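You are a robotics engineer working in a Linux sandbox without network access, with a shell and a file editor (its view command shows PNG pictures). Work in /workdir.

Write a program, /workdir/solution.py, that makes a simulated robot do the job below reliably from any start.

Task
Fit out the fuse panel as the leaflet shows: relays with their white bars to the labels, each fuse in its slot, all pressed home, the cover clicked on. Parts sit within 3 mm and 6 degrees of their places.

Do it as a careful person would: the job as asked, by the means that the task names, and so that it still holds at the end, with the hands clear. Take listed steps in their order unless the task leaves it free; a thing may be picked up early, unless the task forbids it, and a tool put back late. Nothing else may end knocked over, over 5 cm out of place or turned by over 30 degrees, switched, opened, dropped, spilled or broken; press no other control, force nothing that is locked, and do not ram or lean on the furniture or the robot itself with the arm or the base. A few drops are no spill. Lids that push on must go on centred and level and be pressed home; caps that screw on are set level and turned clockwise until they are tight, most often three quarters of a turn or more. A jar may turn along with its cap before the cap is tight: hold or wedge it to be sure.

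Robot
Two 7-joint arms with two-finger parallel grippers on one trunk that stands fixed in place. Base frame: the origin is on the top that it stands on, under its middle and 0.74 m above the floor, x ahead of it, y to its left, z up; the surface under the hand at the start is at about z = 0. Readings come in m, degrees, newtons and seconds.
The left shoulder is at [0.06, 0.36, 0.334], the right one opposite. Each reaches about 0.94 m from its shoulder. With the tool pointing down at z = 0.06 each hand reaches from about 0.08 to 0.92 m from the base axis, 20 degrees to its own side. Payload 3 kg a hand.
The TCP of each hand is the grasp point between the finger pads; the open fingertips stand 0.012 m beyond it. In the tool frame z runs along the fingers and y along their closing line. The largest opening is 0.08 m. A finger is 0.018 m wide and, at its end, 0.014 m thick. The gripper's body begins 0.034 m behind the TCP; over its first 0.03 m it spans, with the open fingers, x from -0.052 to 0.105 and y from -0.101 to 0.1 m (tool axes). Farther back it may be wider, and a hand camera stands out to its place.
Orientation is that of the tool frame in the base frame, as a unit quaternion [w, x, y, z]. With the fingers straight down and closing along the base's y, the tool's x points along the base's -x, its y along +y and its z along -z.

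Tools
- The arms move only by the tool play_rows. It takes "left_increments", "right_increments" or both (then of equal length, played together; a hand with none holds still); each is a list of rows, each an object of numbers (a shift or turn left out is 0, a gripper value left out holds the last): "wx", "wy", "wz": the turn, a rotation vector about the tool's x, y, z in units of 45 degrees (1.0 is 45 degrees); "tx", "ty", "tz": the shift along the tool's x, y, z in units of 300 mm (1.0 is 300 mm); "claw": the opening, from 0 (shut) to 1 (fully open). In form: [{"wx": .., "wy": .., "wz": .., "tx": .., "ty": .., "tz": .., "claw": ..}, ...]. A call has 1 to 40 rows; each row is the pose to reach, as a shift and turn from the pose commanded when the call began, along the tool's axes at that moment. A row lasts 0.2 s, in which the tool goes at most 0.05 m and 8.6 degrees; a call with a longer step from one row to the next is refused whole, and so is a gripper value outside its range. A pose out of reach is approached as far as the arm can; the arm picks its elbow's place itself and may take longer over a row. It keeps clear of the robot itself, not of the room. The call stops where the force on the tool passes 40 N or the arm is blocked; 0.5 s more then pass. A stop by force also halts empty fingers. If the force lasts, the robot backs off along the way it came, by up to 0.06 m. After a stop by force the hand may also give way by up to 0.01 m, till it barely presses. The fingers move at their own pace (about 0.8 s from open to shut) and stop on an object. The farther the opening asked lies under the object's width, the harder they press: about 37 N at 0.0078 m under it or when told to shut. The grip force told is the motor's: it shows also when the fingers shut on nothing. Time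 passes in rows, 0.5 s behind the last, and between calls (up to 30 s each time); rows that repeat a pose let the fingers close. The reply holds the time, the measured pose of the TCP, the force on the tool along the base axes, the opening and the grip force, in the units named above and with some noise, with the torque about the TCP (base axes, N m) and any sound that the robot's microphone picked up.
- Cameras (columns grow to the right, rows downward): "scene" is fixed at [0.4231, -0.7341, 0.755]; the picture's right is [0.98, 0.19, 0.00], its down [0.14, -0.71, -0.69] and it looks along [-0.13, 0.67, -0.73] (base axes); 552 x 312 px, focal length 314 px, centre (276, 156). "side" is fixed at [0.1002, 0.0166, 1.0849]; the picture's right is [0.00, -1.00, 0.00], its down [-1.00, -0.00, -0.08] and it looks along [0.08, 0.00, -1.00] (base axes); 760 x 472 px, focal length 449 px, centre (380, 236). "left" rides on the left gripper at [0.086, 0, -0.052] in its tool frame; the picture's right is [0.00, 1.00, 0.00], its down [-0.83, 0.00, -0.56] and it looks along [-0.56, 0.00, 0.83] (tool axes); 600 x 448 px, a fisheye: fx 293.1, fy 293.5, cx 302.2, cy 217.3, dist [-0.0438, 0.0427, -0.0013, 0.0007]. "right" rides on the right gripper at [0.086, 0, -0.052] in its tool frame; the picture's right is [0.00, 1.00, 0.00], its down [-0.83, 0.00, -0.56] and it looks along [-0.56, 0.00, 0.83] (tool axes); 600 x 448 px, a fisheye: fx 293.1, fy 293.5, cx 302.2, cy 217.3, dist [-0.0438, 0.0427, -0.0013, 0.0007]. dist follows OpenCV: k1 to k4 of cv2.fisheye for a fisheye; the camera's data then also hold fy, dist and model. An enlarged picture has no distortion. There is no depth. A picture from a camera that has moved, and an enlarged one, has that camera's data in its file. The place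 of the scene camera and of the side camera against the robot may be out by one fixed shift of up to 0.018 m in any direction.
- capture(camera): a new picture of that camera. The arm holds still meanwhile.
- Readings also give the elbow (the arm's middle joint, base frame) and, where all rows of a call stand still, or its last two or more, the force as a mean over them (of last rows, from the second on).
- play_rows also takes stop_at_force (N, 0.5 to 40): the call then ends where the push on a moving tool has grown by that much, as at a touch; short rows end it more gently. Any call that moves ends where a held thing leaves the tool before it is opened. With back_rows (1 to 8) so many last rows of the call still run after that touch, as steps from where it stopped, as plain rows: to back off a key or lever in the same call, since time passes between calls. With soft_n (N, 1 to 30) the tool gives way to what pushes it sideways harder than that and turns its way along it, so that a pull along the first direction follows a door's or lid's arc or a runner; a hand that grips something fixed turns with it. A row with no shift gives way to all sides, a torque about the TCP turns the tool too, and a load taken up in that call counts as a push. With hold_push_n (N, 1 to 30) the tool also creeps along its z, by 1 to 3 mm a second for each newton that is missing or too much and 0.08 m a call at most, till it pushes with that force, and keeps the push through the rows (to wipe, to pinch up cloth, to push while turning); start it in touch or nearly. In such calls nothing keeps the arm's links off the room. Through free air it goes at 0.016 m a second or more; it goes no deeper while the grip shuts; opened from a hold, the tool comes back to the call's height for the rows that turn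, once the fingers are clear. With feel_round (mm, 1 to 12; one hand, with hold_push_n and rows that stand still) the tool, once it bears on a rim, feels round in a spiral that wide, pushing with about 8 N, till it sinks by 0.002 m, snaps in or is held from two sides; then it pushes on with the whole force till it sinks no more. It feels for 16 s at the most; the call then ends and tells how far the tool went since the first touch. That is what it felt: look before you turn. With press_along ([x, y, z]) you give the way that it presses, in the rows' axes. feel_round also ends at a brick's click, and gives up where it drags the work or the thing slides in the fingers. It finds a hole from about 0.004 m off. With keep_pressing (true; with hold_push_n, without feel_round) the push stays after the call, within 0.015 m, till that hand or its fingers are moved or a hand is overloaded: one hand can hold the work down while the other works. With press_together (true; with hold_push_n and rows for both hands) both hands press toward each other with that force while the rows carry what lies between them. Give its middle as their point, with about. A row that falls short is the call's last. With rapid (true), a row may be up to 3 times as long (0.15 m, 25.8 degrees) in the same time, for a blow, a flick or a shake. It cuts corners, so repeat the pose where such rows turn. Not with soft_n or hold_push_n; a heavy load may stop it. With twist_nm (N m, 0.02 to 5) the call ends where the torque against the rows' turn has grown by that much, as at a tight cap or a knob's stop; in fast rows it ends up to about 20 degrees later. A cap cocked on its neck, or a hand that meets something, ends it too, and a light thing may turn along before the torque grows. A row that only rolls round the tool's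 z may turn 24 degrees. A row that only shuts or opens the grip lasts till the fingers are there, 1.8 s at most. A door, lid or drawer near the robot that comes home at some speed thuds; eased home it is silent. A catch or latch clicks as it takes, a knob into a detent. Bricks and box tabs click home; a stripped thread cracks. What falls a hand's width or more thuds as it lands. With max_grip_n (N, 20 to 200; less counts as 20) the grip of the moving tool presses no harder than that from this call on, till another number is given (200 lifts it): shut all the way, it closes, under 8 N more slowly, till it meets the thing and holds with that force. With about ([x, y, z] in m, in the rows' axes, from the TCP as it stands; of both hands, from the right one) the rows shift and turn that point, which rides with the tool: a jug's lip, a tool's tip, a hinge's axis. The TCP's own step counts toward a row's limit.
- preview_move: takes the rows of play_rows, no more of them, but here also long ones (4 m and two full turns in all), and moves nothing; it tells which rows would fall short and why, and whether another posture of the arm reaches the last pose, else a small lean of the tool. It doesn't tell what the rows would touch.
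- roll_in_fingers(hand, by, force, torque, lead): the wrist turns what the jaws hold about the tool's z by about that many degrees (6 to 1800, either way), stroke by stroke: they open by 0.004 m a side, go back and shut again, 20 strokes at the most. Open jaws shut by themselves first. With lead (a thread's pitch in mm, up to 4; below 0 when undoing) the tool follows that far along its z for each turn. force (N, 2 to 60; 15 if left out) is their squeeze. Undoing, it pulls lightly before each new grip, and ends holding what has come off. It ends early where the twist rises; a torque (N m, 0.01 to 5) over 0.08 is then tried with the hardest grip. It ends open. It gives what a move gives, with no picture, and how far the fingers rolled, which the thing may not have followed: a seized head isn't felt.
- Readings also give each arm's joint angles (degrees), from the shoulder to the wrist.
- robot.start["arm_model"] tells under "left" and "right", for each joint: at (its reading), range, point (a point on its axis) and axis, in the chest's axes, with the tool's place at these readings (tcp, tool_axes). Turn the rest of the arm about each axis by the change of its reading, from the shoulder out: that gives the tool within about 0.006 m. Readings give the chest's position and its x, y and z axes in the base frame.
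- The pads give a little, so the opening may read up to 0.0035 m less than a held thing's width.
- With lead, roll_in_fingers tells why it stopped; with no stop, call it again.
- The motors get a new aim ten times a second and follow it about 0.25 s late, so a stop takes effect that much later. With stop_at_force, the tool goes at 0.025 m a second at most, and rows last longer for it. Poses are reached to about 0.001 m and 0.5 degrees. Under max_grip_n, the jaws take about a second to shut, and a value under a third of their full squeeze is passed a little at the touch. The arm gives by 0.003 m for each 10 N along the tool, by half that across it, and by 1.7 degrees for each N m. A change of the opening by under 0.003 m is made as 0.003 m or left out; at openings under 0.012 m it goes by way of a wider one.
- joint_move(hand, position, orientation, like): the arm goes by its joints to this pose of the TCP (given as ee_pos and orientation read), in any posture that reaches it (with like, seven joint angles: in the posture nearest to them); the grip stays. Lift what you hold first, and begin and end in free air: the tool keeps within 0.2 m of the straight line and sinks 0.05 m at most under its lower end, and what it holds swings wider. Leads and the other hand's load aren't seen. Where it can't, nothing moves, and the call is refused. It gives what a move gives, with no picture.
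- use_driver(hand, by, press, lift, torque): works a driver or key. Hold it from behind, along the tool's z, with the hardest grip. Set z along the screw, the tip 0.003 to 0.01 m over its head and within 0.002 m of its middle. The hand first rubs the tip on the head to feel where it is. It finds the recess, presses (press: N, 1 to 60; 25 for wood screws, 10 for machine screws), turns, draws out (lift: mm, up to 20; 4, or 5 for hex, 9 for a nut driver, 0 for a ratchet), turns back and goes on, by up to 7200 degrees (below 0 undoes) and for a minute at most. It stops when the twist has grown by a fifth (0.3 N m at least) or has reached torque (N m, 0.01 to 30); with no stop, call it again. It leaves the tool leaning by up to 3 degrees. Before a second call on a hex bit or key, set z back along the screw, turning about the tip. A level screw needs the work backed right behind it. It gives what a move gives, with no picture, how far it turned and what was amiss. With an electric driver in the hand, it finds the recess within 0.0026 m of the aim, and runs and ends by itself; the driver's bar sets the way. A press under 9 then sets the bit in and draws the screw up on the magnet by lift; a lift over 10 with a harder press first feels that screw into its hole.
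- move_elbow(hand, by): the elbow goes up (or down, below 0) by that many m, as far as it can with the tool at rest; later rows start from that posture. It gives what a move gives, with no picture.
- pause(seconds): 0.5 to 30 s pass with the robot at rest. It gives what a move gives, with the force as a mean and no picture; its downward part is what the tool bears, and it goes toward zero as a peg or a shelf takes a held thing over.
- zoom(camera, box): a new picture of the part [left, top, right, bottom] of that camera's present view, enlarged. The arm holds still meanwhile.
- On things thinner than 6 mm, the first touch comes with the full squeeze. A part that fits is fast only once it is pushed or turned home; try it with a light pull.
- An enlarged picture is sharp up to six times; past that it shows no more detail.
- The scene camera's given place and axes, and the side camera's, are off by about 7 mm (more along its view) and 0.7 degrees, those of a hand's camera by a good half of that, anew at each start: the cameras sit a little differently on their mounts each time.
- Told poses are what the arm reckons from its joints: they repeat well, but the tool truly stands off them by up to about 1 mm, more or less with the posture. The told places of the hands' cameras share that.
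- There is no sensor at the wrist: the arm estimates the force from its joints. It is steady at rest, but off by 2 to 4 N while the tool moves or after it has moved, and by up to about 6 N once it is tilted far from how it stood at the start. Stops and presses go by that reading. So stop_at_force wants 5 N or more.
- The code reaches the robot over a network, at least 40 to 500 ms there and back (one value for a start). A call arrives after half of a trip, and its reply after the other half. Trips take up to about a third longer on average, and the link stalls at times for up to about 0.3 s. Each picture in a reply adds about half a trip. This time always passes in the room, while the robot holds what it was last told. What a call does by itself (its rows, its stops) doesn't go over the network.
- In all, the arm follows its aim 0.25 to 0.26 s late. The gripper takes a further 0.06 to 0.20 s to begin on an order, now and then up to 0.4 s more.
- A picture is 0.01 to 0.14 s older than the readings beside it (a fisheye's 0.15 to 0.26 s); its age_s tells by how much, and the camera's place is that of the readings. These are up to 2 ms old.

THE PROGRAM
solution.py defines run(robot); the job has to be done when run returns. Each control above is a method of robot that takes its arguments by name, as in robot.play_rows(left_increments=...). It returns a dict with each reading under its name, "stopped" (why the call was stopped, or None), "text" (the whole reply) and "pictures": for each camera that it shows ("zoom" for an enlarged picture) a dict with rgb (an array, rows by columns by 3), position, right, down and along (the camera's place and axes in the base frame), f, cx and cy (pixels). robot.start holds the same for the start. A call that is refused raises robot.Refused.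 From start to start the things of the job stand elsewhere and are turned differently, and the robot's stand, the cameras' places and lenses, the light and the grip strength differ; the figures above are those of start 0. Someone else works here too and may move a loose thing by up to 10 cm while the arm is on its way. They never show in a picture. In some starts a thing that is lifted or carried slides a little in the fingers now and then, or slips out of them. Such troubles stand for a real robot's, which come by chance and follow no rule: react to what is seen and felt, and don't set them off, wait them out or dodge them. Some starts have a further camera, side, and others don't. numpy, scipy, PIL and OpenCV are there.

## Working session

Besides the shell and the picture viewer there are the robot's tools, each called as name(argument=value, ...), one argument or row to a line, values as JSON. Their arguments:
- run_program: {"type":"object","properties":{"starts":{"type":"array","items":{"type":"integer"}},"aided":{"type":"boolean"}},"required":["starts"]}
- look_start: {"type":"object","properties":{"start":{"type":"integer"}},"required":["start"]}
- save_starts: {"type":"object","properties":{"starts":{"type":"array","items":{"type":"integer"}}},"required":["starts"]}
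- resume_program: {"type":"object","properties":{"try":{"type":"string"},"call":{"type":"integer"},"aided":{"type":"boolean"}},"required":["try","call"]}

Start 0 reads:
t: 0.0
left_ee_pos: [0.5571, 0.2881, 0.3287]
left_orientation: [0.0, 0.0, 1.0, 0.0]
left_ft_force: [0.0, 0.0, 0.0]
left_moment: [0.0, 0.0, 0.0]
left_opening: 0.0801
left_grip_force: 0.2
left_joint angles: [5.1, -7.4, 3.0, 127.6, 0.5, 59.8, 7.9]
left_elbow: [0.1009, 0.3519, 0.6582]
right_ee_pos: [0.5535, -0.1687, 0.304]
right_orientation: [0.002, 0.0, 1.0, 0.001]
right_ft_force: [0.0, 0.0, 0.0]
right_moment: [0.0, 0.0, 0.0]
right_opening: 0.0801
right_grip_force: 0.1
right_joint angles: [15.4, -1.5, 5.8, 124.7, 0.2, 56.6, 21.0]
right_elbow: [0.1288, -0.3329, 0.6521]
chest position: [-0.0, 0.0001, 0.3342]
chest axes: [[1.0, -0.0002, 0.0], [0.0002, 1.0, 0.0], [0.0, 0.0, 1.0]]
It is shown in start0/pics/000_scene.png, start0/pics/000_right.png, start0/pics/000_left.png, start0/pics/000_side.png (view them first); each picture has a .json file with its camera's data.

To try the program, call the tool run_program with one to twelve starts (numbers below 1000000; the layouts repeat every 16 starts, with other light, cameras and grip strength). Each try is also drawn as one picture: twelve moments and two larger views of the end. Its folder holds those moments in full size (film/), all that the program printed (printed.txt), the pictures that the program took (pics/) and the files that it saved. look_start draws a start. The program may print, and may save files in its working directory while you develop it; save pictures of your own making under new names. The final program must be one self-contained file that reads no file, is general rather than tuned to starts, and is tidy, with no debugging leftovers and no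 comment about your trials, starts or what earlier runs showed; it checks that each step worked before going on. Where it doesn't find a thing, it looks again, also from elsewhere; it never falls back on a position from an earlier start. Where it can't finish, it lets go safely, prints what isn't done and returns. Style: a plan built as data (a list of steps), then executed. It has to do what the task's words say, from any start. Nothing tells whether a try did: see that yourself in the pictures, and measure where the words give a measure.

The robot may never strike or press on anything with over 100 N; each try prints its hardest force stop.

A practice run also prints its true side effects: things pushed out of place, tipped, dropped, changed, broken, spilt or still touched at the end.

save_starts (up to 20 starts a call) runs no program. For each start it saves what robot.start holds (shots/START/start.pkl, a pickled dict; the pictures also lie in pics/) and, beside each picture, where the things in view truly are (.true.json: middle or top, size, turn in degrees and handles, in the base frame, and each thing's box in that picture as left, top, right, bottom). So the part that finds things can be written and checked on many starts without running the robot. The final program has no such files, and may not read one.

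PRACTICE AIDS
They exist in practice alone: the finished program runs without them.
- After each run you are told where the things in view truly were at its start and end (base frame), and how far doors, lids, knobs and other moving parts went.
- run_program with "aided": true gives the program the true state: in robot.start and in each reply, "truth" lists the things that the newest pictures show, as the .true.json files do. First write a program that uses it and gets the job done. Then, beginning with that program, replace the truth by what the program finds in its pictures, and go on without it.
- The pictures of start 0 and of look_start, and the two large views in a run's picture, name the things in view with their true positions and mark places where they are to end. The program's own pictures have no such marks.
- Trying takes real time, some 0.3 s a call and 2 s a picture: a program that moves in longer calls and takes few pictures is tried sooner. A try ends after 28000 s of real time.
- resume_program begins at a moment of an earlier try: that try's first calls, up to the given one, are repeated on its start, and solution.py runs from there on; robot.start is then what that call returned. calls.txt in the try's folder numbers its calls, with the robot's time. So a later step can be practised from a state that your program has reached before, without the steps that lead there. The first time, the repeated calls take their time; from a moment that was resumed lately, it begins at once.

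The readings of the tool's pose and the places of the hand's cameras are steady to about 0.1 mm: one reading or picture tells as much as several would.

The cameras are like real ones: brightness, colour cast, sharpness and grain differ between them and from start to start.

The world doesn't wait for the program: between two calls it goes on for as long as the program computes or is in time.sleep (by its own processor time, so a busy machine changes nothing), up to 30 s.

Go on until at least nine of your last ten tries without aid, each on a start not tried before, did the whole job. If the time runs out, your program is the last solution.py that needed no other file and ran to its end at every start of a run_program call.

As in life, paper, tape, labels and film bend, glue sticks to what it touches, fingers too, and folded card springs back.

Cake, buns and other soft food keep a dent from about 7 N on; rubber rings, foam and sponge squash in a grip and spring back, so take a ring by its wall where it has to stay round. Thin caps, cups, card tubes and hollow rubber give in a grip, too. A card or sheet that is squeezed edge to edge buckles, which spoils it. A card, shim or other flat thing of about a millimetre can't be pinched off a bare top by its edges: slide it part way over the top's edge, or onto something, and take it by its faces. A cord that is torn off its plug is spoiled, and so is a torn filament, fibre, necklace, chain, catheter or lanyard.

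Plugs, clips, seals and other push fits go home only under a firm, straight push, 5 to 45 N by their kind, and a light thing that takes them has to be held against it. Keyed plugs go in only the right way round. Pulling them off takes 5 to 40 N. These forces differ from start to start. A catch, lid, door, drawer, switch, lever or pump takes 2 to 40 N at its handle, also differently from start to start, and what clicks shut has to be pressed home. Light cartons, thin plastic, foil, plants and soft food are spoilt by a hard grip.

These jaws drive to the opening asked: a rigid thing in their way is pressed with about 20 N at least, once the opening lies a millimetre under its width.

```bash
cd /workdir; ls -laR . | head -60; cat start0/pics/*.json; nproc; free -g; python3 -c "import cv2, scipy, numpy, sys; print(cv2.__version__, scipy.__version__, numpy.__version__, sys.version)"
```

```text
.:
total 16
drwxr-xr-x  4 agent agent 4096 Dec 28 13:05 .
drwxr-xr-x 22 root  root  4096 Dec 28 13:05 ..
drwxr-xr-x  2 agent agent 4096 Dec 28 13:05 pics
drwxr-xr-x  3 agent agent 4096 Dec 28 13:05 start0

./pics:
total 8
drwxr-xr-x 2 agent agent 4096 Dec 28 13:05 .
drwxr-xr-x 4 agent agent 4096 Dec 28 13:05 ..

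./start0:
total 12
drwxr-xr-x 3 agent agent 4096 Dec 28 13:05 .
drwxr-xr-x 4 agent agent 4096 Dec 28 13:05 ..
drwxr-xr-x 2 agent agent 4096 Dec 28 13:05 pics

./start0/pics:
total 1484
drwxr-xr-x 2 agent agent   4096 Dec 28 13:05 .
drwxr-xr-x 3 agent agent   4096 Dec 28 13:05 ..
-rw-r--r-- 1 agent agent    273 Jan  1  1970 000_left.json
-rw-r--r-- 1 agent agent 336911 Jan  1  1970 000_left.png
-rw-r--r-- 1 agent agent    271 Jan  1  1970 000_right.json
-rw-r--r-- 1 agent agent 371731 Jan  1  1970 000_right.png
-rw-r--r-- 1 agent agent    197 Jan  1  1970 000_scene.json
-rw-r--r-- 1 agent agent 257790 Jan  1  1970 000_scene.png
-rw-r--r-- 1 agent agent    195 Jan  1  1970 000_side.json
-rw-r--r-- 1 agent agent 520384 Jan  1  1970 000_side.png
{"position": [0.4705, 0.2872, 0.3804], "right": [0.0016, 1.0, 0.0001], "down": [0.8269, -0.0013, 0.5624], "along": [0.5624, -0.0008, -0.8269], "f": 293.1, "cx": 302.2, "cy": 217.3, "fy": 293.5, "dist": [-0.0438, 0.0427, -0.0013, 0.0007], "model": "fisheye", "age_s": 0.237}{"position": [0.4664, -0.1679, 0.356], "right": [0.002, 1.0, 0.0018], "down": [0.8244, -0.0026, 0.5659], "along": [0.5659, 0.0004, -0.8244], "f": 293.1, "cx": 302.2, "cy": 217.3, "fy": 293.5, "dist": [-0.0438, 0.0427, -0.0013, 0.0007], "model": "fisheye", "age_s": 0.182}{"position": [0.4231, -0.7341, 0.755], "right": [0.9814, 0.1921, 0.0], "down": [0.1397, -0.7136, -0.6865], "along": [-0.1319, 0.6737, -0.7271], "f": 314.5, "cx": 276.0, "cy": 156.0, "age_s": 0.117}{"position": [0.1002, 0.0166, 1.0849], "right": [0.0043, -1.0, 0.0], "down": [-0.9968, -0.0042, -0.0804], "along": [0.0804, 0.0003, -0.9968], "f": 449.4, "cx": 380.0, "cy": 236.0, "age_s": 0.124}2
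               total        used        free      shared  buff/cache   available
Mem:               3           0           3           0           0           3
Swap:              0           0           0
4.12.0 1.16.1 2.3.5 3.13.15 (main, Aug  5 2026, 12:25:43) [GCC 15.3.0]
```

View /workdir/start0/pics/000_scene.png

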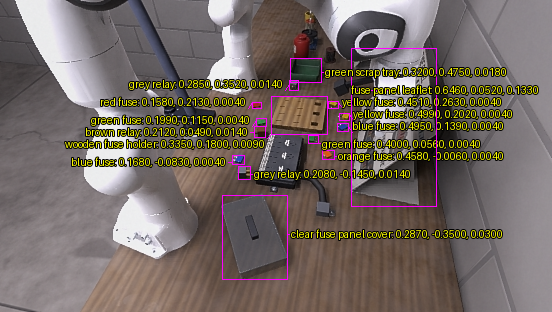

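View /workdir/start0/pics/000_right.png

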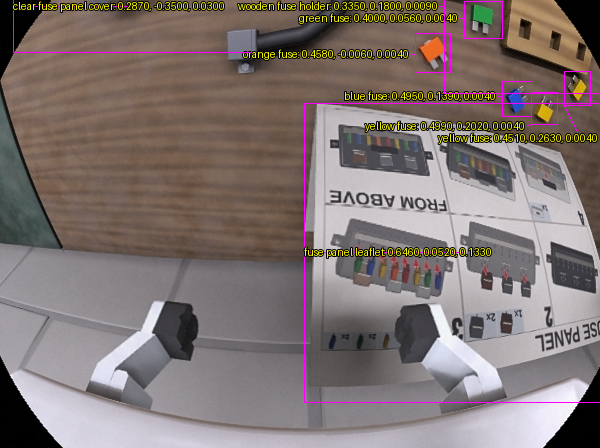

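View /workdir/start0/pics/000_left.png

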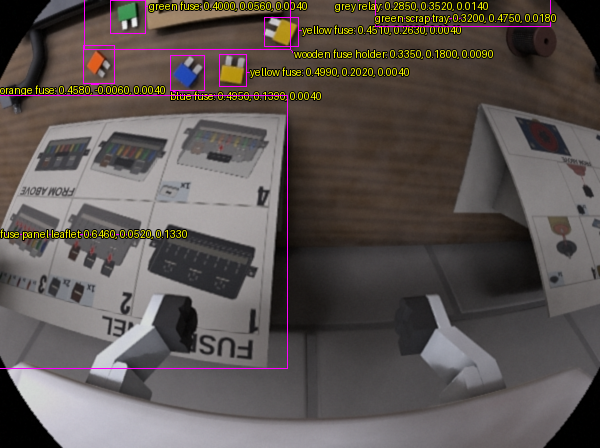

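View /workdir/start0/pics/000_side.png

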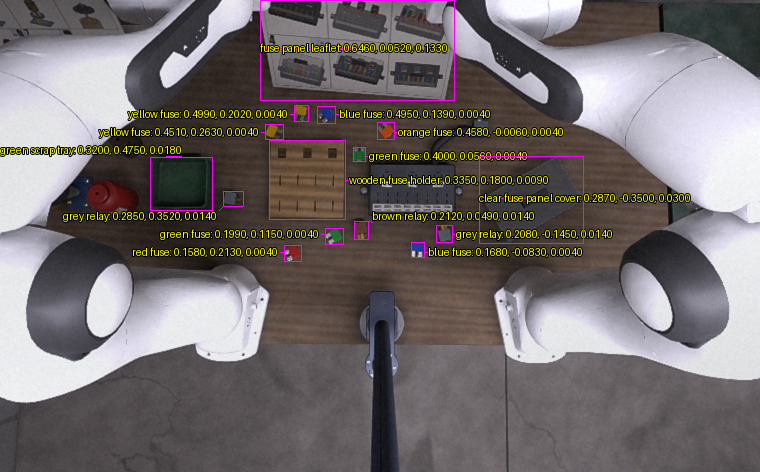

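save_starts(
  starts=[0,1,2,3,4,5,6,7,8,9,10,11,12,13,14,15],
)

```text
shots/0: start.pkl, pics/000_scene.true.json, pics/000_right.true.json, pics/000_left.true.json, pics/000_side.true.json
shots/1: start.pkl, pics/000_scene.true.json, pics/000_right.true.json, pics/000_left.true.json, pics/000_side.true.json
shots/2: start.pkl, pics/000_scene.true.json, pics/000_right.true.json, pics/000_left.true.json, pics/000_side.true.json
shots/3: start.pkl, pics/000_scene.true.json, pics/000_right.true.json, pics/000_left.true.json, pics/000_side.true.json
shots/4: start.pkl, pics/000_scene.true.json, pics/000_right.true.json, pics/000_left.true.json, pics/000_side.true.json
shots/5: start.pkl, pics/000_scene.true.json, pics/000_right.true.json, pics/000_left.true.json, pics/000_side.true.json
shots/6: start.pkl, pics/000_scene.true.json, pics/000_right.true.json, pics/000_left.true.json, pics/000_side.true.json
shots/7: start.pkl, pics/000_scene.true.json, pics/000_right.true.json, pics/000_left.true.json, pics/000_side.true.json
shots/8: start.pkl, pics/000_scene.true.json, pics/000_right.true.json, pics/000_left.true.json, pics/000_side.true.json
shots/9: start.pkl, pics/000_scene.true.json, pics/000_right.true.json, pics/000_left.true.json, pics/000_side.true.json
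shots/10: start.pkl, pics/000_scene.true.json, pics/000_right.true.json, pics/000_left.true.json, pics/000_side.true.json
shots/11: start.pkl, pics/000_scene.true.json, pics/000_right.true.json, pics/000_left.true.json, pics/000_side.true.json
shots/12: start.pkl, pics/000_scene.true.json, pics/000_right.true.json, pics/000_left.true.json, pics/000_side.true.json
shots/13: start.pkl, pics/000_scene.true.json, pics/000_right.true.json, pics/000_left.true.json, pics/000_side.true.json
shots/14: start.pkl, pics/000_scene.true.json, pics/000_right.true.json, pics/000_left.true.json, pics/000_side.true.json
shots/15: start.pkl, pics/000_scene.true.json, pics/000_right.true.json, pics/000_left.true.json, pics/000_side.true.json
```

```bash
cd /workdir; ls -R shots | head -40; for f in shots/0/pics/*side*.true.json; do echo $f; cat $f; echo; done
```

```text
shots:
0
1
10
11
12
13
14
15
2
3
4
5
6
7
8
9

shots/0:
pics
start.pkl

shots/0/pics:
000_left.json
000_left.png
000_left.true.json
000_right.json
000_right.png
000_right.true.json
000_scene.json
000_scene.png
000_scene.true.json
000_side.json
000_side.png
000_side.true.json

shots/1:
pics
start.pkl

shots/0/pics/000_side.true.json
{"time_s": 0.0, "things": [{"name": "blue fuse", "centre": [0.168, -0.083, 0.004], "size": [0.009, 0.029, 0.034], "yaw": 174.0, "tilt": 90, "foot_top_z": [0.0, 0.009], "box": [411, 242, 424, 257]}, {"name": "green fuse", "centre": [0.199, 0.115, 0.004], "size": [0.009, 0.029, 0.034], "yaw": 119.0, "tilt": 90, "foot_top_z": [0.0, 0.009], "box": [325, 228, 343, 244]}, {"name": "yellow fuse", "centre": [0.499, 0.202, 0.004], "size": [0.009, 0.029, 0.034], "yaw": -14.0, "tilt": 90, "foot_top_z": [0.0, 0.009], "box": [294, 105, 308, 121]}, {"name": "red fuse", "centre": [0.158, 0.213, 0.004], "size":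 [0.009, 0.029, 0.034], "yaw": -62.0, "tilt": 90, "foot_top_z": [0.0, 0.009], "box": [284, 245, 301, 261]}, {"name": "orange fuse", "centre": [0.458, -0.006, 0.004], "size": [0.009, 0.029, 0.034], "yaw": 40.0, "tilt": 90, "foot_top_z": [0.0, 0.009], "box": [377, 122, 394, 139]}, {"name": "yellow fuse", "centre": [0.451, 0.263, 0.004], "size": [0.009, 0.029, 0.034], "yaw": -114.0, "tilt": 90, "foot_top_z": [0.0, 0.009], "box": [265, 124, 283, 139]}, {"name": "blue fuse", "centre": [0.495, 0.139, 0.004], "size": [0.009, 0.029, 0.034], "yaw": 134.0, "tilt": 90, "foot_top_z": [0.0, 0.009], "box": [317, 106, 335, 123]}, {"name": "green fuse", "centre": [0.4, 0.056, 0.004], "size": [0.009, 0.029, 0.034], "yaw": 0.0, "tilt": 90, "foot_top_z": [0.0, 0.009], "box": [353, 147, 365, 161]}, {"name": "grey relay", "centre": [0.285, 0.352, 0.014], "size": [0.028, 0.028, 0.037], "yaw": -101.0, "tilt": 90, "foot_top_z": [0.0, 0.028], "box": [223, 191, 243, 206]}, {"name": "grey relay", "centre": [0.208, -0.145, 0.014], "size": [0.028, 0.028, 0.037], "yaw": 11.0, "tilt": 90, "foot_top_z": [0.0, 0.028], "box": [436, 225, 452, 242]}, {"name": "brown relay", "centre": [0.212, 0.049, 0.014], "size": [0.028, 0.028, 0.037], "yaw": -169.0, "tilt": 90, "foot_top_z": [0.0, 0.028], "box": [354, 221, 368, 239]}, {"name": "clear fuse panel cover", "centre": [0.287, -0.35, 0.03], "size": [0.204, 0.12, 0.059], "yaw": 120.0, "tilt": 0, "foot_top_z": [0.0, 0.059], "box": [479, 156, 583, 243]}, {"name": "fuse panel leaflet", "centre": [0.646, 0.052, 0.133], "size": [0.42, 0.193, 0.265], "yaw": -94.0, "tilt": 0, "foot_top_z": [0.0, 0.265], "box": [260, 0, 454, 100]}, {"name": "wooden fuse holder", "centre": [0.335, 0.18, 0.009], "size": [0.176, 0.186, 0.018], "yaw": -90.0, "tilt": 0, "foot_top_z": [0.0, 0.018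], "box": [269, 140, 345, 219]}, {"name": "green scrap tray", "centre": [0.32, 0.475, 0.018], "size": [0.13, 0.12, 0.035], "yaw": -90.0, "tilt": 0, "foot_top_z": [0.0, 0.035], "box": [150, 157, 212, 210]}]}
```

```bash
cd /workdir; python3 -c "
import pickle, json, numpy as np
s=pickle.load(open('shots/0/start.pkl','rb'))
for k,v in s.items():
    if k=='pictures':
        for c,p in v.items(): print(c,{a:(b if a!='rgb' else b.shape) for a,b in p.items()})
    else: print(k, v)
"
for i in 0 1 2 3 4 5 6 7; do echo == $i; python3 -c "
import json,glob
seen={}
for f in sorted(glob.glob('shots/$i/pics/*.true.json')):
    for t in json.load(open(f))['things']:
        seen[(t['name'],tuple(t.get('centre',t.get('top',[]))))]=t
for k,t in seen.items():
    t.pop('box'); print(t)
"; done
```

```text
stopped None
text t: 0.0
left_ee_pos: [0.5571, 0.2881, 0.3287]
left_orientation: [0.0, 0.0, 1.0, 0.0]
left_ft_force: [0.0, 0.0, 0.0]
left_moment: [0.0, 0.0, 0.0]
left_opening: 0.0801
left_grip_force: 0.2
left_joint angles: [5.1, -7.4, 3.0, 127.6, 0.5, 59.8, 7.9]
left_elbow: [0.1009, 0.3519, 0.6582]
right_ee_pos: [0.5535, -0.1687, 0.304]
right_orientation: [0.002, 0.0, 1.0, 0.001]
right_ft_force: [0.0, 0.0, 0.0]
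right_moment: [0.0, 0.0, 0.0]
right_opening: 0.0801
right_grip_force: 0.1
right_joint angles: [15.4, -1.5, 5.8, 124.7, 0.2, 56.6, 21.0]
right_elbow: [0.1288, -0.3329, 0.6521]
chest position: [-0.0, 0.0001, 0.3342]
chest axes: [[1.0, -0.0002, 0.0], [0.0002, 1.0, 0.0], [0.0, 0.0, 1.0]]
t 0.0
left_ee_pos [0.5571, 0.2881, 0.3287]
left_orientation [0.0, 0.0, 1.0, 0.0]
left_ft_force [0.0, 0.0, 0.0]
left_moment [0.0, 0.0, 0.0]
left_opening 0.0801
left_grip_force 0.2
left_joint angles [5.1, -7.4, 3.0, 127.6, 0.5, 59.8, 7.9]
left_elbow [0.1009, 0.3519, 0.6582]
right_ee_pos [0.5535, -0.1687, 0.304]
right_orientation [0.002, 0.0, 1.0, 0.001]
right_ft_force [0.0, 0.0, 0.0]
right_moment [0.0, 0.0, 0.0]
right_opening 0.0801
right_grip_force 0.1
right_joint angles [15.4, -1.5, 5.8, 124.7, 0.2, 56.6, 21.0]
right_elbow [0.1288, -0.3329, 0.6521]
chest position [-0.0, 0.0001, 0.3342]
chest axes [[1.0, -0.0002, 0.0], [0.0002, 1.0, 0.0], [0.0, 0.0, 1.0]]
scene {'position': array([ 0.4231, -0.7341,  0.755 ]), 'right': array([0.9814, 0.1921, 0.    ]), 'down': array([ 0.1397, -0.7136, -0.6865]), 'along': array([-0.1319,  0.6737, -0.7271]), 'f': 314.5, 'cx': 276.0, 'cy': 156.0, 'age_s': 0.117, 'rgb': (312, 552, 3)}
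right {'position': array([ 0.4664, -0.1679,  0.356 ]), 'right': array([0.002 , 1.    , 0.0018]), 'down': array([ 0.8244, -0.0026,  0.5659]), 'along': array([ 5.659e-01,  4.000e-04, -8.244e-01]), 'f': 293.1, 'cx': 302.2, 'cy': 217.3, 'fy': 293.5, 'dist': array([-0.0438,  0.0427, -0.0013,  0.0007]), 'model': 'fisheye', 'age_s': 0.182, 'rgb': (448, 600, 3)}
left {'position': array([0.4705, 0.2872, 0.3804]), 'right': array([1.6e-03, 1.0e+00, 1.0e-04]), 'down': array([ 0.8269, -0.0013,  0.5624]), 'along': array([ 5.624e-01, -8.000e-04, -8.269e-01]), 'f': 293.1, 'cx': 302.2, 'cy': 217.3, 'fy': 293.5, 'dist': array([-0.0438,  0.0427, -0.0013,  0.0007]), 'model': 'fisheye', 'age_s': 0.237, 'rgb': (448, 600, 3)}
side {'position': array([0.1002, 0.0166, 1.0849]), 'right': array([ 0.0043, -1.    ,  0.    ]), 'down': array([-0.9968, -0.0042, -0.0804]), 'along': array([ 8.040e-02,  3.000e-04, -9.968e-01]), 'f': 449.4, 'cx': 380.0, 'cy': 236.0, 'age_s': 0.124, 'rgb': (472, 760, 3)}
arm_model {'left': {'at': [5.11, -7.4, 3.02, 127.63, 0.45, 59.78, 7.87], 'range': [[-164.0, 164.0], [-99.0, 99.0], [-164.0, 164.0], [6.0, 174.0], [-164.0, 164.0], [-33.0, 179.0], [-209.0, 119.0]], 'point': [[0.06, 0.36, 0.0], [0.06, 0.36, 0.0], [0.0195, 0.3636, 0.3134], [0.1004, 0.352, 0.324], [0.4701, 0.3002, 0.2019], [0.4701, 0.3002, 0.2019], [0.5572, 0.2881, 0.0948]], 'axis': [[0.0, 0.0, -1.0], [0.0891, 0.996, 0.0], [0.1283, -0.0115, -0.9917], [0.1411, 0.99, 0.0068], [-0.8557, 0.1185, 0.5036], [0.1372, 0.9906, 0.0], [0.0005, 0.0, 1.0]], 'slides': [False, False, False, False, False, False, False], 'tcp': [0.5572, 0.2881, -0.0052], 'tool_axes': [[-1.0, 0.0002, 0.0005], [0.0002, 1.0, 0.0], [-0.0005, 0.0, -1.0]]}, 'right': {'at': [15.38, -1.54, 5.76, 124.72, 0.22, 56.59, 21.04], 'range': [[-164.0, 164.0], [-99.0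, 99.0], [-164.0, 164.0], [6.0, 174.0], [-164.0, 164.0], [-33.0, 179.0], [-209.0, 119.0]], 'point': [[0.06, -0.36, 0.0], [0.06, -0.36, 0.0], [0.0518, -0.3622, 0.3159], [0.1287, -0.3325, 0.3181], [0.4707, -0.2007, 0.1769], [0.4707, -0.2007, 0.1769], [0.5532, -0.1689, 0.0703]], 'axis': [[0.0, 0.0, 1.0], [-0.2652, 0.9642, 0.0], [-0.0259, -0.0071, 0.9996], [-0.3606, 0.9327, -0.0027], [0.7811, 0.3004, -0.5474], [-0.3586, 0.9335, 0.0006], [0.0033, 0.0019, -1.0]], 'slides': [False, False, False, False, False, False, False], 'tcp': [0.5536, -0.1687, -0.0297], 'tool_axes': [[-1.0, 0.0005, -0.0033], [0.0005, 1.0, 0.0019], [0.0033, 0.0019, -1.0]]}}
== 0
{'name': 'blue fuse', 'centre': [0.168, -0.083, 0.004], 'size': [0.009, 0.029, 0.034], 'yaw': 174.0, 'tilt': 90, 'foot_top_z': [0.0, 0.009]}
{'name': 'green fuse', 'centre': [0.199, 0.115, 0.004], 'size': [0.009, 0.029, 0.034], 'yaw': 119.0, 'tilt': 90, 'foot_top_z': [0.0, 0.009]}
{'name': 'yellow fuse', 'centre': [0.499, 0.202, 0.004], 'size': [0.009, 0.029, 0.034], 'yaw': -14.0, 'tilt': 90, 'foot_top_z': [0.0, 0.009]}
{'name': 'red fuse', 'centre': [0.158, 0.213, 0.004], 'size': [0.009, 0.029, 0.034], 'yaw': -62.0, 'tilt': 90, 'foot_top_z': [0.0, 0.009]}
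{'name': 'orange fuse', 'centre': [0.458, -0.006, 0.004], 'size': [0.009, 0.029, 0.034], 'yaw': 40.0, 'tilt': 90, 'foot_top_z': [0.0, 0.009]}
{'name': 'yellow fuse', 'centre': [0.451, 0.263, 0.004], 'size': [0.009, 0.029, 0.034], 'yaw': -114.0, 'tilt': 90, 'foot_top_z': [0.0, 0.009]}
{'name': 'blue fuse', 'centre': [0.495, 0.139, 0.004], 'size': [0.009, 0.029, 0.034], 'yaw': 134.0, 'tilt': 90, 'foot_top_z': [0.0, 0.009]}
{'name': 'green fuse', 'centre': [0.4, 0.056, 0.004], 'size': [0.009, 0.029, 0.034], 'yaw': 0.0, 'tilt': 90, 'foot_top_z': [0.0, 0.009]}
{'name': 'grey relay', 'centre': [0.285, 0.352, 0.014], 'size': [0.028, 0.028, 0.037], 'yaw': -101.0, 'tilt': 90, 'foot_top_z': [0.0, 0.028]}
{'name': 'grey relay', 'centre': [0.208, -0.145, 0.014], 'size': [0.028, 0.028, 0.037], 'yaw': 11.0, 'tilt': 90, 'foot_top_z': [0.0, 0.028]}
{'name': 'brown relay', 'centre': [0.212, 0.049, 0.014], 'size': [0.028, 0.028, 0.037], 'yaw': -169.0, 'tilt': 90, 'foot_top_z': [0.0, 0.028]}
{'name': 'clear fuse panel cover', 'centre': [0.287, -0.35, 0.03], 'size': [0.204, 0.12, 0.059], 'yaw': 120.0, 'tilt': 0, 'foot_top_z': [0.0, 0.059]}
{'name': 'fuse panel leaflet', 'centre': [0.646, 0.052, 0.133], 'size': [0.42, 0.193, 0.265], 'yaw': -94.0, 'tilt': 0, 'foot_top_z': [0.0, 0.265]}
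{'name': 'wooden fuse holder', 'centre': [0.335, 0.18, 0.009], 'size': [0.176, 0.186, 0.018], 'yaw': -90.0, 'tilt': 0, 'foot_top_z': [0.0, 0.018]}
{'name': 'green scrap tray', 'centre': [0.32, 0.475, 0.018], 'size': [0.13, 0.12, 0.035], 'yaw': -90.0, 'tilt': 0, 'foot_top_z': [0.0, 0.035]}
== 1
{'name': 'blue fuse', 'centre': [0.479, 0.039, 0.004], 'size': [0.009, 0.029, 0.034], 'yaw': -153.0, 'tilt': 90, 'foot_top_z': [0.0, 0.009]}
{'name': 'green fuse', 'centre': [0.301, 0.327, 0.004], 'size': [0.009, 0.029, 0.034], 'yaw': 46.0, 'tilt': 90, 'foot_top_z': [0.0, 0.009]}
{'name': 'yellow fuse', 'centre': [0.385, 0.071, 0.004], 'size': [0.009, 0.029, 0.034], 'yaw': -151.0, 'tilt': 90, 'foot_top_z': [0.0, 0.009]}
{'name': 'red fuse', 'centre': [0.402, 0.341, 0.004], 'size': [0.009, 0.029, 0.034], 'yaw': -168.0, 'tilt': 90, 'foot_top_z': [0.0, 0.009]}
{'name': 'orange fuse', 'centre': [0.05, 0.192, 0.004], 'size': [0.009, 0.029, 0.034], 'yaw': -7.0, 'tilt': 90, 'foot_top_z': [0.0, 0.009]}
{'name': 'yellow fuse', 'centre': [0.503, 0.148, 0.004], 'size': [0.009, 0.029, 0.034], 'yaw': 20.0, 'tilt': 90, 'foot_top_z': [0.0, 0.009]}
{'name': 'blue fuse', 'centre': [0.402, 0.018, 0.004], 'size': [0.009, 0.029, 0.034], 'yaw': 101.0, 'tilt': 90, 'foot_top_z': [0.0, 0.009]}
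{'name': 'green fuse', 'centre': [0.498, 0.278, 0.004], 'size': [0.009, 0.029, 0.034], 'yaw': 19.0, 'tilt': 90, 'foot_top_z': [0.0, 0.009]}
{'name': 'grey relay', 'centre': [0.429, -0.035, 0.014], 'size': [0.028, 0.028, 0.037], 'yaw': 173.0, 'tilt': 90, 'foot_top_z': [0.0, 0.028]}
{'name': 'grey relay', 'centre': [0.423, -0.196, 0.014], 'size': [0.028, 0.028, 0.037], 'yaw': -70.0, 'tilt': 90, 'foot_top_z': [0.0, 0.028]}
{'name': 'brown relay', 'centre': [0.097, 0.026, 0.014], 'size': [0.028, 0.028, 0.037], 'yaw': 13.0, 'tilt': 90, 'foot_top_z': [0.0, 0.028]}
{'name': 'clear fuse panel cover', 'centre': [0.238, -0.318, 0.03], 'size': [0.204, 0.12, 0.059], 'yaw': -52.0, 'tilt': 0, 'foot_top_z': [0.0, 0.059]}
{'name': 'wooden fuse holder', 'centre': [0.335, 0.18, 0.009], 'size': [0.176, 0.186, 0.018], 'yaw': -90.0, 'tilt': 0, 'foot_top_z': [0.0, 0.018]}
{'name': 'fuse panel leaflet', 'centre': [0.644, 0.056, 0.133], 'size': [0.42, 0.193, 0.265], 'yaw': -90.0, 'tilt': 0, 'foot_top_z': [0.0, 0.265]}
{'name': 'green scrap tray', 'centre': [0.32, 0.475, 0.018], 'size': [0.13, 0.12, 0.035], 'yaw': -90.0, 'tilt': 0, 'foot_top_z': [0.0, 0.035]}
{'name': 'dirty paper filter', 'centre': [0.415, 0.61, 0.028], 'size': [0.058, 0.058, 0.056], 'yaw': -90.0, 'tilt': 0, 'foot_top_z': [0.0, 0.056]}
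== 2
== 3
{'name': 'blue fuse', 'centre': [0.191, -0.047, 0.004], 'size': [0.009, 0.029, 0.034], 'yaw': -92.0, 'tilt': 90, 'foot_top_z': [0.0, 0.009]}
{'name': 'green fuse', 'centre': [0.44, -0.263, 0.004], 'size': [0.009, 0.029, 0.034], 'yaw': 15.0, 'tilt': 90, 'foot_top_z': [0.0, 0.009]}
{'name': 'yellow fuse', 'centre': [0.486, -0.047, 0.004], 'size': [0.009, 0.029, 0.034], 'yaw': -7.0, 'tilt': 90, 'foot_top_z': [0.0, 0.009]}
{'name': 'red fuse', 'centre': [0.307, 0.138, 0.004], 'size': [0.009, 0.029, 0.034], 'yaw': -100.0, 'tilt': 90, 'foot_top_z': [0.0, 0.009]}
{'name': 'orange fuse', 'centre': [0.5, 0.031, 0.004], 'size': [0.009, 0.029, 0.034], 'yaw': -179.0, 'tilt': 90, 'foot_top_z': [0.0, 0.009]}
{'name': 'yellow fuse', 'centre': [0.518, -0.156, 0.004], 'size': [0.009, 0.029, 0.034], 'yaw': -168.0, 'tilt': 90, 'foot_top_z': [0.0, 0.009]}
{'name': 'blue fuse', 'centre': [0.199, -0.139, 0.004], 'size': [0.009, 0.029, 0.034], 'yaw': 152.0, 'tilt': 90, 'foot_top_z': [0.0, 0.009]}
{'name': 'green fuse', 'centre': [0.452, -0.152, 0.004], 'size': [0.009, 0.029, 0.034], 'yaw': -160.0, 'tilt': 90, 'foot_top_z': [0.0, 0.009]}
{'name': 'grey relay', 'centre': [0.135, 0.101, 0.014], 'size': [0.028, 0.028, 0.037], 'yaw': 39.0, 'tilt': 90, 'foot_top_z': [0.0, 0.028]}
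{'name': 'grey relay', 'centre': [0.489, 0.103, 0.014], 'size': [0.028, 0.028, 0.037], 'yaw': 85.0, 'tilt': 90, 'foot_top_z': [0.0, 0.028]}
{'name': 'brown relay', 'centre': [0.44, -0.207, 0.014], 'size': [0.028, 0.028, 0.037], 'yaw': 162.0, 'tilt': 90, 'foot_top_z': [0.0, 0.028]}
{'name': 'clear fuse panel cover', 'centre': [0.35, -0.561, 0.03], 'size': [0.204, 0.12, 0.059], 'yaw': 118.0, 'tilt': 0, 'foot_top_z': [0.0, 0.059]}
{'name': 'fuse panel leaflet', 'centre': [0.658, -0.268, 0.133], 'size': [0.42, 0.193, 0.265], 'yaw': -89.0, 'tilt': 0, 'foot_top_z': [0.0, 0.265]}
{'name': 'dirty paper filter', 'centre': [0.415, 0.41, 0.028], 'size': [0.058, 0.058, 0.056], 'yaw': -90.0, 'tilt': 0, 'foot_top_z': [0.0, 0.056]}
{'name': 'green scrap tray', 'centre': [0.32, 0.275, 0.018], 'size': [0.13, 0.12, 0.035], 'yaw': -90.0, 'tilt': 0, 'foot_top_z': [0.0, 0.035]}
{'name': 'wooden fuse holder', 'centre': [0.335, -0.02, 0.009], 'size': [0.176, 0.186, 0.018], 'yaw': -90.0, 'tilt': 0, 'foot_top_z': [0.0, 0.018]}
== 4
{'name': 'blue fuse', 'centre': [0.254, 0.208, 0.004], 'size': [0.009, 0.029, 0.034], 'yaw': -148.0, 'tilt': 90, 'foot_top_z': [0.0, 0.009]}
{'name': 'green fuse', 'centre': [0.514, 0.164, 0.004], 'size': [0.009, 0.029, 0.034], 'yaw': -112.0, 'tilt': 90, 'foot_top_z': [0.0, 0.009]}
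{'name': 'yellow fuse', 'centre': [0.407, 0.203, 0.004], 'size': [0.009, 0.029, 0.034], 'yaw': -2.0, 'tilt': 90, 'foot_top_z': [0.0, 0.009]}
{'name': 'red fuse', 'centre': [0.143, -0.078, 0.004], 'size': [0.009, 0.029, 0.034], 'yaw': 41.0, 'tilt': 90, 'foot_top_z': [0.0, 0.009]}
{'name': 'orange fuse', 'centre': [0.327, 0.228, 0.004], 'size': [0.009, 0.029, 0.034], 'yaw': -27.0, 'tilt': 90, 'foot_top_z': [0.0, 0.009]}
{'name': 'yellow fuse', 'centre': [0.079, -0.093, 0.004], 'size': [0.009, 0.029, 0.034], 'yaw': -111.0, 'tilt': 90, 'foot_top_z': [0.0, 0.009]}
{'name': 'blue fuse', 'centre': [0.127, 0.065, 0.004], 'size': [0.009, 0.029, 0.034], 'yaw': 33.0, 'tilt': 90, 'foot_top_z': [0.0, 0.009]}
{'name': 'green fuse', 'centre': [0.511, -0.041, 0.004], 'size': [0.009, 0.029, 0.034], 'yaw': -82.0, 'tilt': 90, 'foot_top_z': [0.0, 0.009]}
{'name': 'grey relay', 'centre': [0.178, -0.235, 0.014], 'size': [0.028, 0.028, 0.037], 'yaw': -24.0, 'tilt': 90, 'foot_top_z': [0.0, 0.028]}
{'name': 'grey relay', 'centre': [0.423, -0.039, 0.014], 'size': [0.028, 0.028, 0.037], 'yaw': -77.0, 'tilt': 90, 'foot_top_z': [0.0, 0.028]}
{'name': 'brown relay', 'centre': [0.464, -0.115, 0.014], 'size': [0.028, 0.028, 0.037], 'yaw': 5.0, 'tilt': 90, 'foot_top_z': [0.0, 0.028]}
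{'name': 'clear fuse panel cover', 'centre': [0.351, -0.53, 0.03], 'size': [0.204, 0.12, 0.059], 'yaw': -140.0, 'tilt': 0, 'foot_top_z': [0.0, 0.059]}
{'name': 'fuse panel leaflet', 'centre': [0.649, -0.167, 0.133], 'size': [0.42, 0.193, 0.265], 'yaw': -92.0, 'tilt': 0, 'foot_top_z': [0.0, 0.265]}
{'name': 'wooden fuse holder', 'centre': [0.335, 0.08, 0.009], 'size': [0.176, 0.186, 0.018], 'yaw': -90.0, 'tilt': 0, 'foot_top_z': [0.0, 0.018]}
== 5
{'name': 'blue fuse', 'centre': [0.353, 0.003, 0.004], 'size': [0.009, 0.029, 0.034], 'yaw': -88.0, 'tilt': 90, 'foot_top_z': [0.0, 0.009]}
{'name': 'green fuse', 'centre': [0.089, 0.101, 0.004], 'size': [0.009, 0.029, 0.034], 'yaw': -24.0, 'tilt': 90, 'foot_top_z': [0.0, 0.009]}
{'name': 'yellow fuse', 'centre': [0.213, 0.253, 0.004], 'size': [0.009, 0.029, 0.034], 'yaw': -179.0, 'tilt': 90, 'foot_top_z': [0.0, 0.009]}
{'name': 'red fuse', 'centre': [0.397, -0.086, 0.004], 'size': [0.009, 0.029, 0.034], 'yaw': -102.0, 'tilt': 90, 'foot_top_z': [0.0, 0.009]}
{'name': 'orange fuse', 'centre': [0.49, -0.129, 0.004], 'size': [0.009, 0.029, 0.034], 'yaw': 6.0, 'tilt': 90, 'foot_top_z': [0.0, 0.009]}
{'name': 'yellow fuse', 'centre': [0.165, -0.151, 0.004], 'size': [0.009, 0.029, 0.034], 'yaw': 168.0, 'tilt': 90, 'foot_top_z': [0.0, 0.009]}
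{'name': 'blue fuse', 'centre': [0.49, 0.048, 0.004], 'size': [0.009, 0.029, 0.034], 'yaw': 104.0, 'tilt': 90, 'foot_top_z': [0.0, 0.009]}
{'name': 'green fuse', 'centre': [0.488, 0.123, 0.004], 'size': [0.009, 0.029, 0.034], 'yaw': -101.0, 'tilt': 90, 'foot_top_z': [0.0, 0.009]}
{'name': 'grey relay', 'centre': [0.402, -0.015, 0.014], 'size': [0.028, 0.028, 0.037], 'yaw': -89.0, 'tilt': 90, 'foot_top_z': [0.0, 0.028]}
{'name': 'grey relay', 'centre': [0.177, -0.094, 0.014], 'size': [0.028, 0.028, 0.037], 'yaw': -8.0, 'tilt': 90, 'foot_top_z': [0.0, 0.028]}
{'name': 'brown relay', 'centre': [0.173, -0.004, 0.014], 'size': [0.028, 0.028, 0.037], 'yaw': 118.0, 'tilt': 90, 'foot_top_z': [0.0, 0.028]}
{'name': 'clear fuse panel cover', 'centre': [0.279, -0.355, 0.03], 'size': [0.204, 0.12, 0.059], 'yaw': 2.0, 'tilt': 0, 'foot_top_z': [0.0, 0.059]}
{'name': 'fuse panel leaflet', 'centre': [0.652, -0.152, 0.133], 'size': [0.42, 0.193, 0.265], 'yaw': -82.0, 'tilt': 0, 'foot_top_z': [0.0, 0.265]}
{'name': 'wooden fuse holder', 'centre': [0.335, 0.13, 0.009], 'size': [0.176, 0.186, 0.018], 'yaw': -90.0, 'tilt': 0, 'foot_top_z': [0.0, 0.018]}
== 6
{'name': 'blue fuse', 'centre': [0.107, -0.176, 0.004], 'size': [0.009, 0.029, 0.034], 'yaw': -17.0, 'tilt': 90, 'foot_top_z': [0.0, 0.009]}
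{'name': 'green fuse', 'centre': [0.165, -0.226, 0.004], 'size': [0.009, 0.029, 0.034], 'yaw': -152.0, 'tilt': 90, 'foot_top_z': [0.0, 0.009]}
{'name': 'yellow fuse', 'centre': [0.399, -0.142, 0.004], 'size': [0.009, 0.029, 0.034], 'yaw': -153.0, 'tilt': 90, 'foot_top_z': [0.0, 0.009]}
{'name': 'red fuse', 'centre': [0.488, -0.138, 0.004], 'size': [0.009, 0.029, 0.034], 'yaw': -173.0, 'tilt': 90, 'foot_top_z': [0.0, 0.009]}
{'name': 'orange fuse', 'centre': [0.479, 0.108, 0.004], 'size': [0.009, 0.029, 0.034], 'yaw': -160.0, 'tilt': 90, 'foot_top_z': [0.0, 0.009]}
{'name': 'yellow fuse', 'centre': [0.22, 0.162, 0.004], 'size': [0.009, 0.029, 0.034], 'yaw': 127.0, 'tilt': 90, 'foot_top_z': [0.0, 0.009]}
{'name': 'blue fuse', 'centre': [0.314, 0.134, 0.004], 'size': [0.009, 0.029, 0.034], 'yaw': -131.0, 'tilt': 90, 'foot_top_z': [0.0, 0.009]}
{'name': 'green fuse', 'centre': [0.505, -0.285, 0.004], 'size': [0.009, 0.029, 0.034], 'yaw': 77.0, 'tilt': 90, 'foot_top_z': [0.0, 0.009]}
{'name': 'grey relay', 'centre': [0.421, -0.203, 0.014], 'size': [0.028, 0.028, 0.037], 'yaw': -162.0, 'tilt': 90, 'foot_top_z': [0.0, 0.028]}
{'name': 'grey relay', 'centre': [0.484, -0.22, 0.014], 'size': [0.028, 0.028, 0.037], 'yaw': -86.0, 'tilt': 90, 'foot_top_z': [0.0, 0.028]}
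{'name': 'brown relay', 'centre': [0.484, -0.006, 0.014], 'size': [0.028, 0.028, 0.037], 'yaw': -78.0, 'tilt': 90, 'foot_top_z': [0.0, 0.028]}
{'name': 'clear fuse panel cover', 'centre': [0.391, -0.583, 0.03], 'size': [0.204, 0.12, 0.059], 'yaw': -144.0, 'tilt': 0, 'foot_top_z': [0.0, 0.059]}
{'name': 'fuse panel leaflet', 'centre': [0.649, -0.191, 0.133], 'size': [0.42, 0.193, 0.265], 'yaw': -89.0, 'tilt': 0, 'foot_top_z': [0.0, 0.265]}
{'name': 'wooden fuse holder', 'centre': [0.335, -0.02, 0.009], 'size': [0.176, 0.186, 0.018], 'yaw': -90.0, 'tilt': 0, 'foot_top_z': [0.0, 0.018]}
== 7
{'name': 'blue fuse', 'centre': [0.426, -0.159, 0.004], 'size': [0.009, 0.029, 0.034], 'yaw': 169.0, 'tilt': 90, 'foot_top_z': [0.0, 0.009]}
{'name': 'green fuse', 'centre': [0.503, 0.157, 0.004], 'size': [0.009, 0.029, 0.034], 'yaw': -71.0, 'tilt': 90, 'foot_top_z': [0.0, 0.009]}
{'name': 'yellow fuse', 'centre': [0.185, 0.129, 0.004], 'size': [0.009, 0.029, 0.034], 'yaw': 117.0, 'tilt': 90, 'foot_top_z': [0.0, 0.009]}
{'name': 'red fuse', 'centre': [0.176, -0.141, 0.004], 'size': [0.009, 0.029, 0.034], 'yaw': 13.0, 'tilt': 90, 'foot_top_z': [0.0, 0.009]}
{'name': 'orange fuse', 'centre': [0.342, 0.254, 0.004], 'size': [0.009, 0.029, 0.034], 'yaw': 173.0, 'tilt': 90, 'foot_top_z': [0.0, 0.009]}
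{'name': 'yellow fuse', 'centre': [0.31, 0.194, 0.004], 'size': [0.009, 0.029, 0.034], 'yaw': -7.0, 'tilt': 90, 'foot_top_z': [0.0, 0.009]}
{'name': 'blue fuse', 'centre': [0.224, -0.06, 0.004], 'size': [0.009, 0.029, 0.034], 'yaw': -138.0, 'tilt': 90, 'foot_top_z': [0.0, 0.009]}
{'name': 'green fuse', 'centre': [0.467, -0.036, 0.004], 'size': [0.009, 0.029, 0.034], 'yaw': 69.0, 'tilt': 90, 'foot_top_z': [0.0, 0.009]}
{'name': 'grey relay', 'centre': [0.492, 0.048, 0.014], 'size': [0.028, 0.028, 0.037], 'yaw': 100.0, 'tilt': 90, 'foot_top_z': [0.0, 0.028]}
{'name': 'grey relay', 'centre': [0.572, 0.137, 0.014], 'size': [0.028, 0.028, 0.037], 'yaw': 45.0, 'tilt': 90, 'foot_top_z': [0.0, 0.028]}
{'name': 'brown relay', 'centre': [0.088, 0.089, 0.014], 'size': [0.028, 0.028, 0.037], 'yaw': -44.0, 'tilt': 90, 'foot_top_z': [0.0, 0.028]}
{'name': 'clear fuse panel cover', 'centre': [0.306, -0.491, 0.03], 'size': [0.204, 0.12, 0.059], 'yaw': -93.0, 'tilt': 0, 'foot_top_z': [0.0, 0.059]}
{'name': 'fuse panel leaflet', 'centre': [0.64, -0.147, 0.133], 'size': [0.42, 0.193, 0.265], 'yaw': -88.0, 'tilt': 0, 'foot_top_z': [0.0, 0.265]}Traceback (most recent call last):
  File "<string>", line 8, in <module>
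    t.pop('box'); print(t)
    ~~~~~^^^^^^^
KeyError: 'box'
```

```bash
cd /workdir; mkdir -p v; python3 -c "
import cv2, numpy as np
for g in range(4):
    ims=[cv2.imread(f'shots/{i}/pics/000_side.png') for i in range(4*g,4*g+4)]
    print([i.shape for i in ims])
    ims=[cv2.resize(i,(912,566),interpolation=cv2.INTER_CUBIC) for i in ims]
    cv2.imwrite(f'v/side{g}.png',np.vstack([np.hstack(ims[:2]),np.hstack(ims[2:])]))
"
```

```text
[(472, 760, 3), (472, 760, 3), (472, 760, 3), (472, 760, 3)]
[(472, 760, 3), (472, 760, 3), (472, 760, 3), (472, 760, 3)]
[(472, 760, 3), (472, 760, 3), (472, 760, 3), (472, 760, 3)]
[(472, 760, 3), (472, 760, 3), (472, 760, 3), (472, 760, 3)]
```

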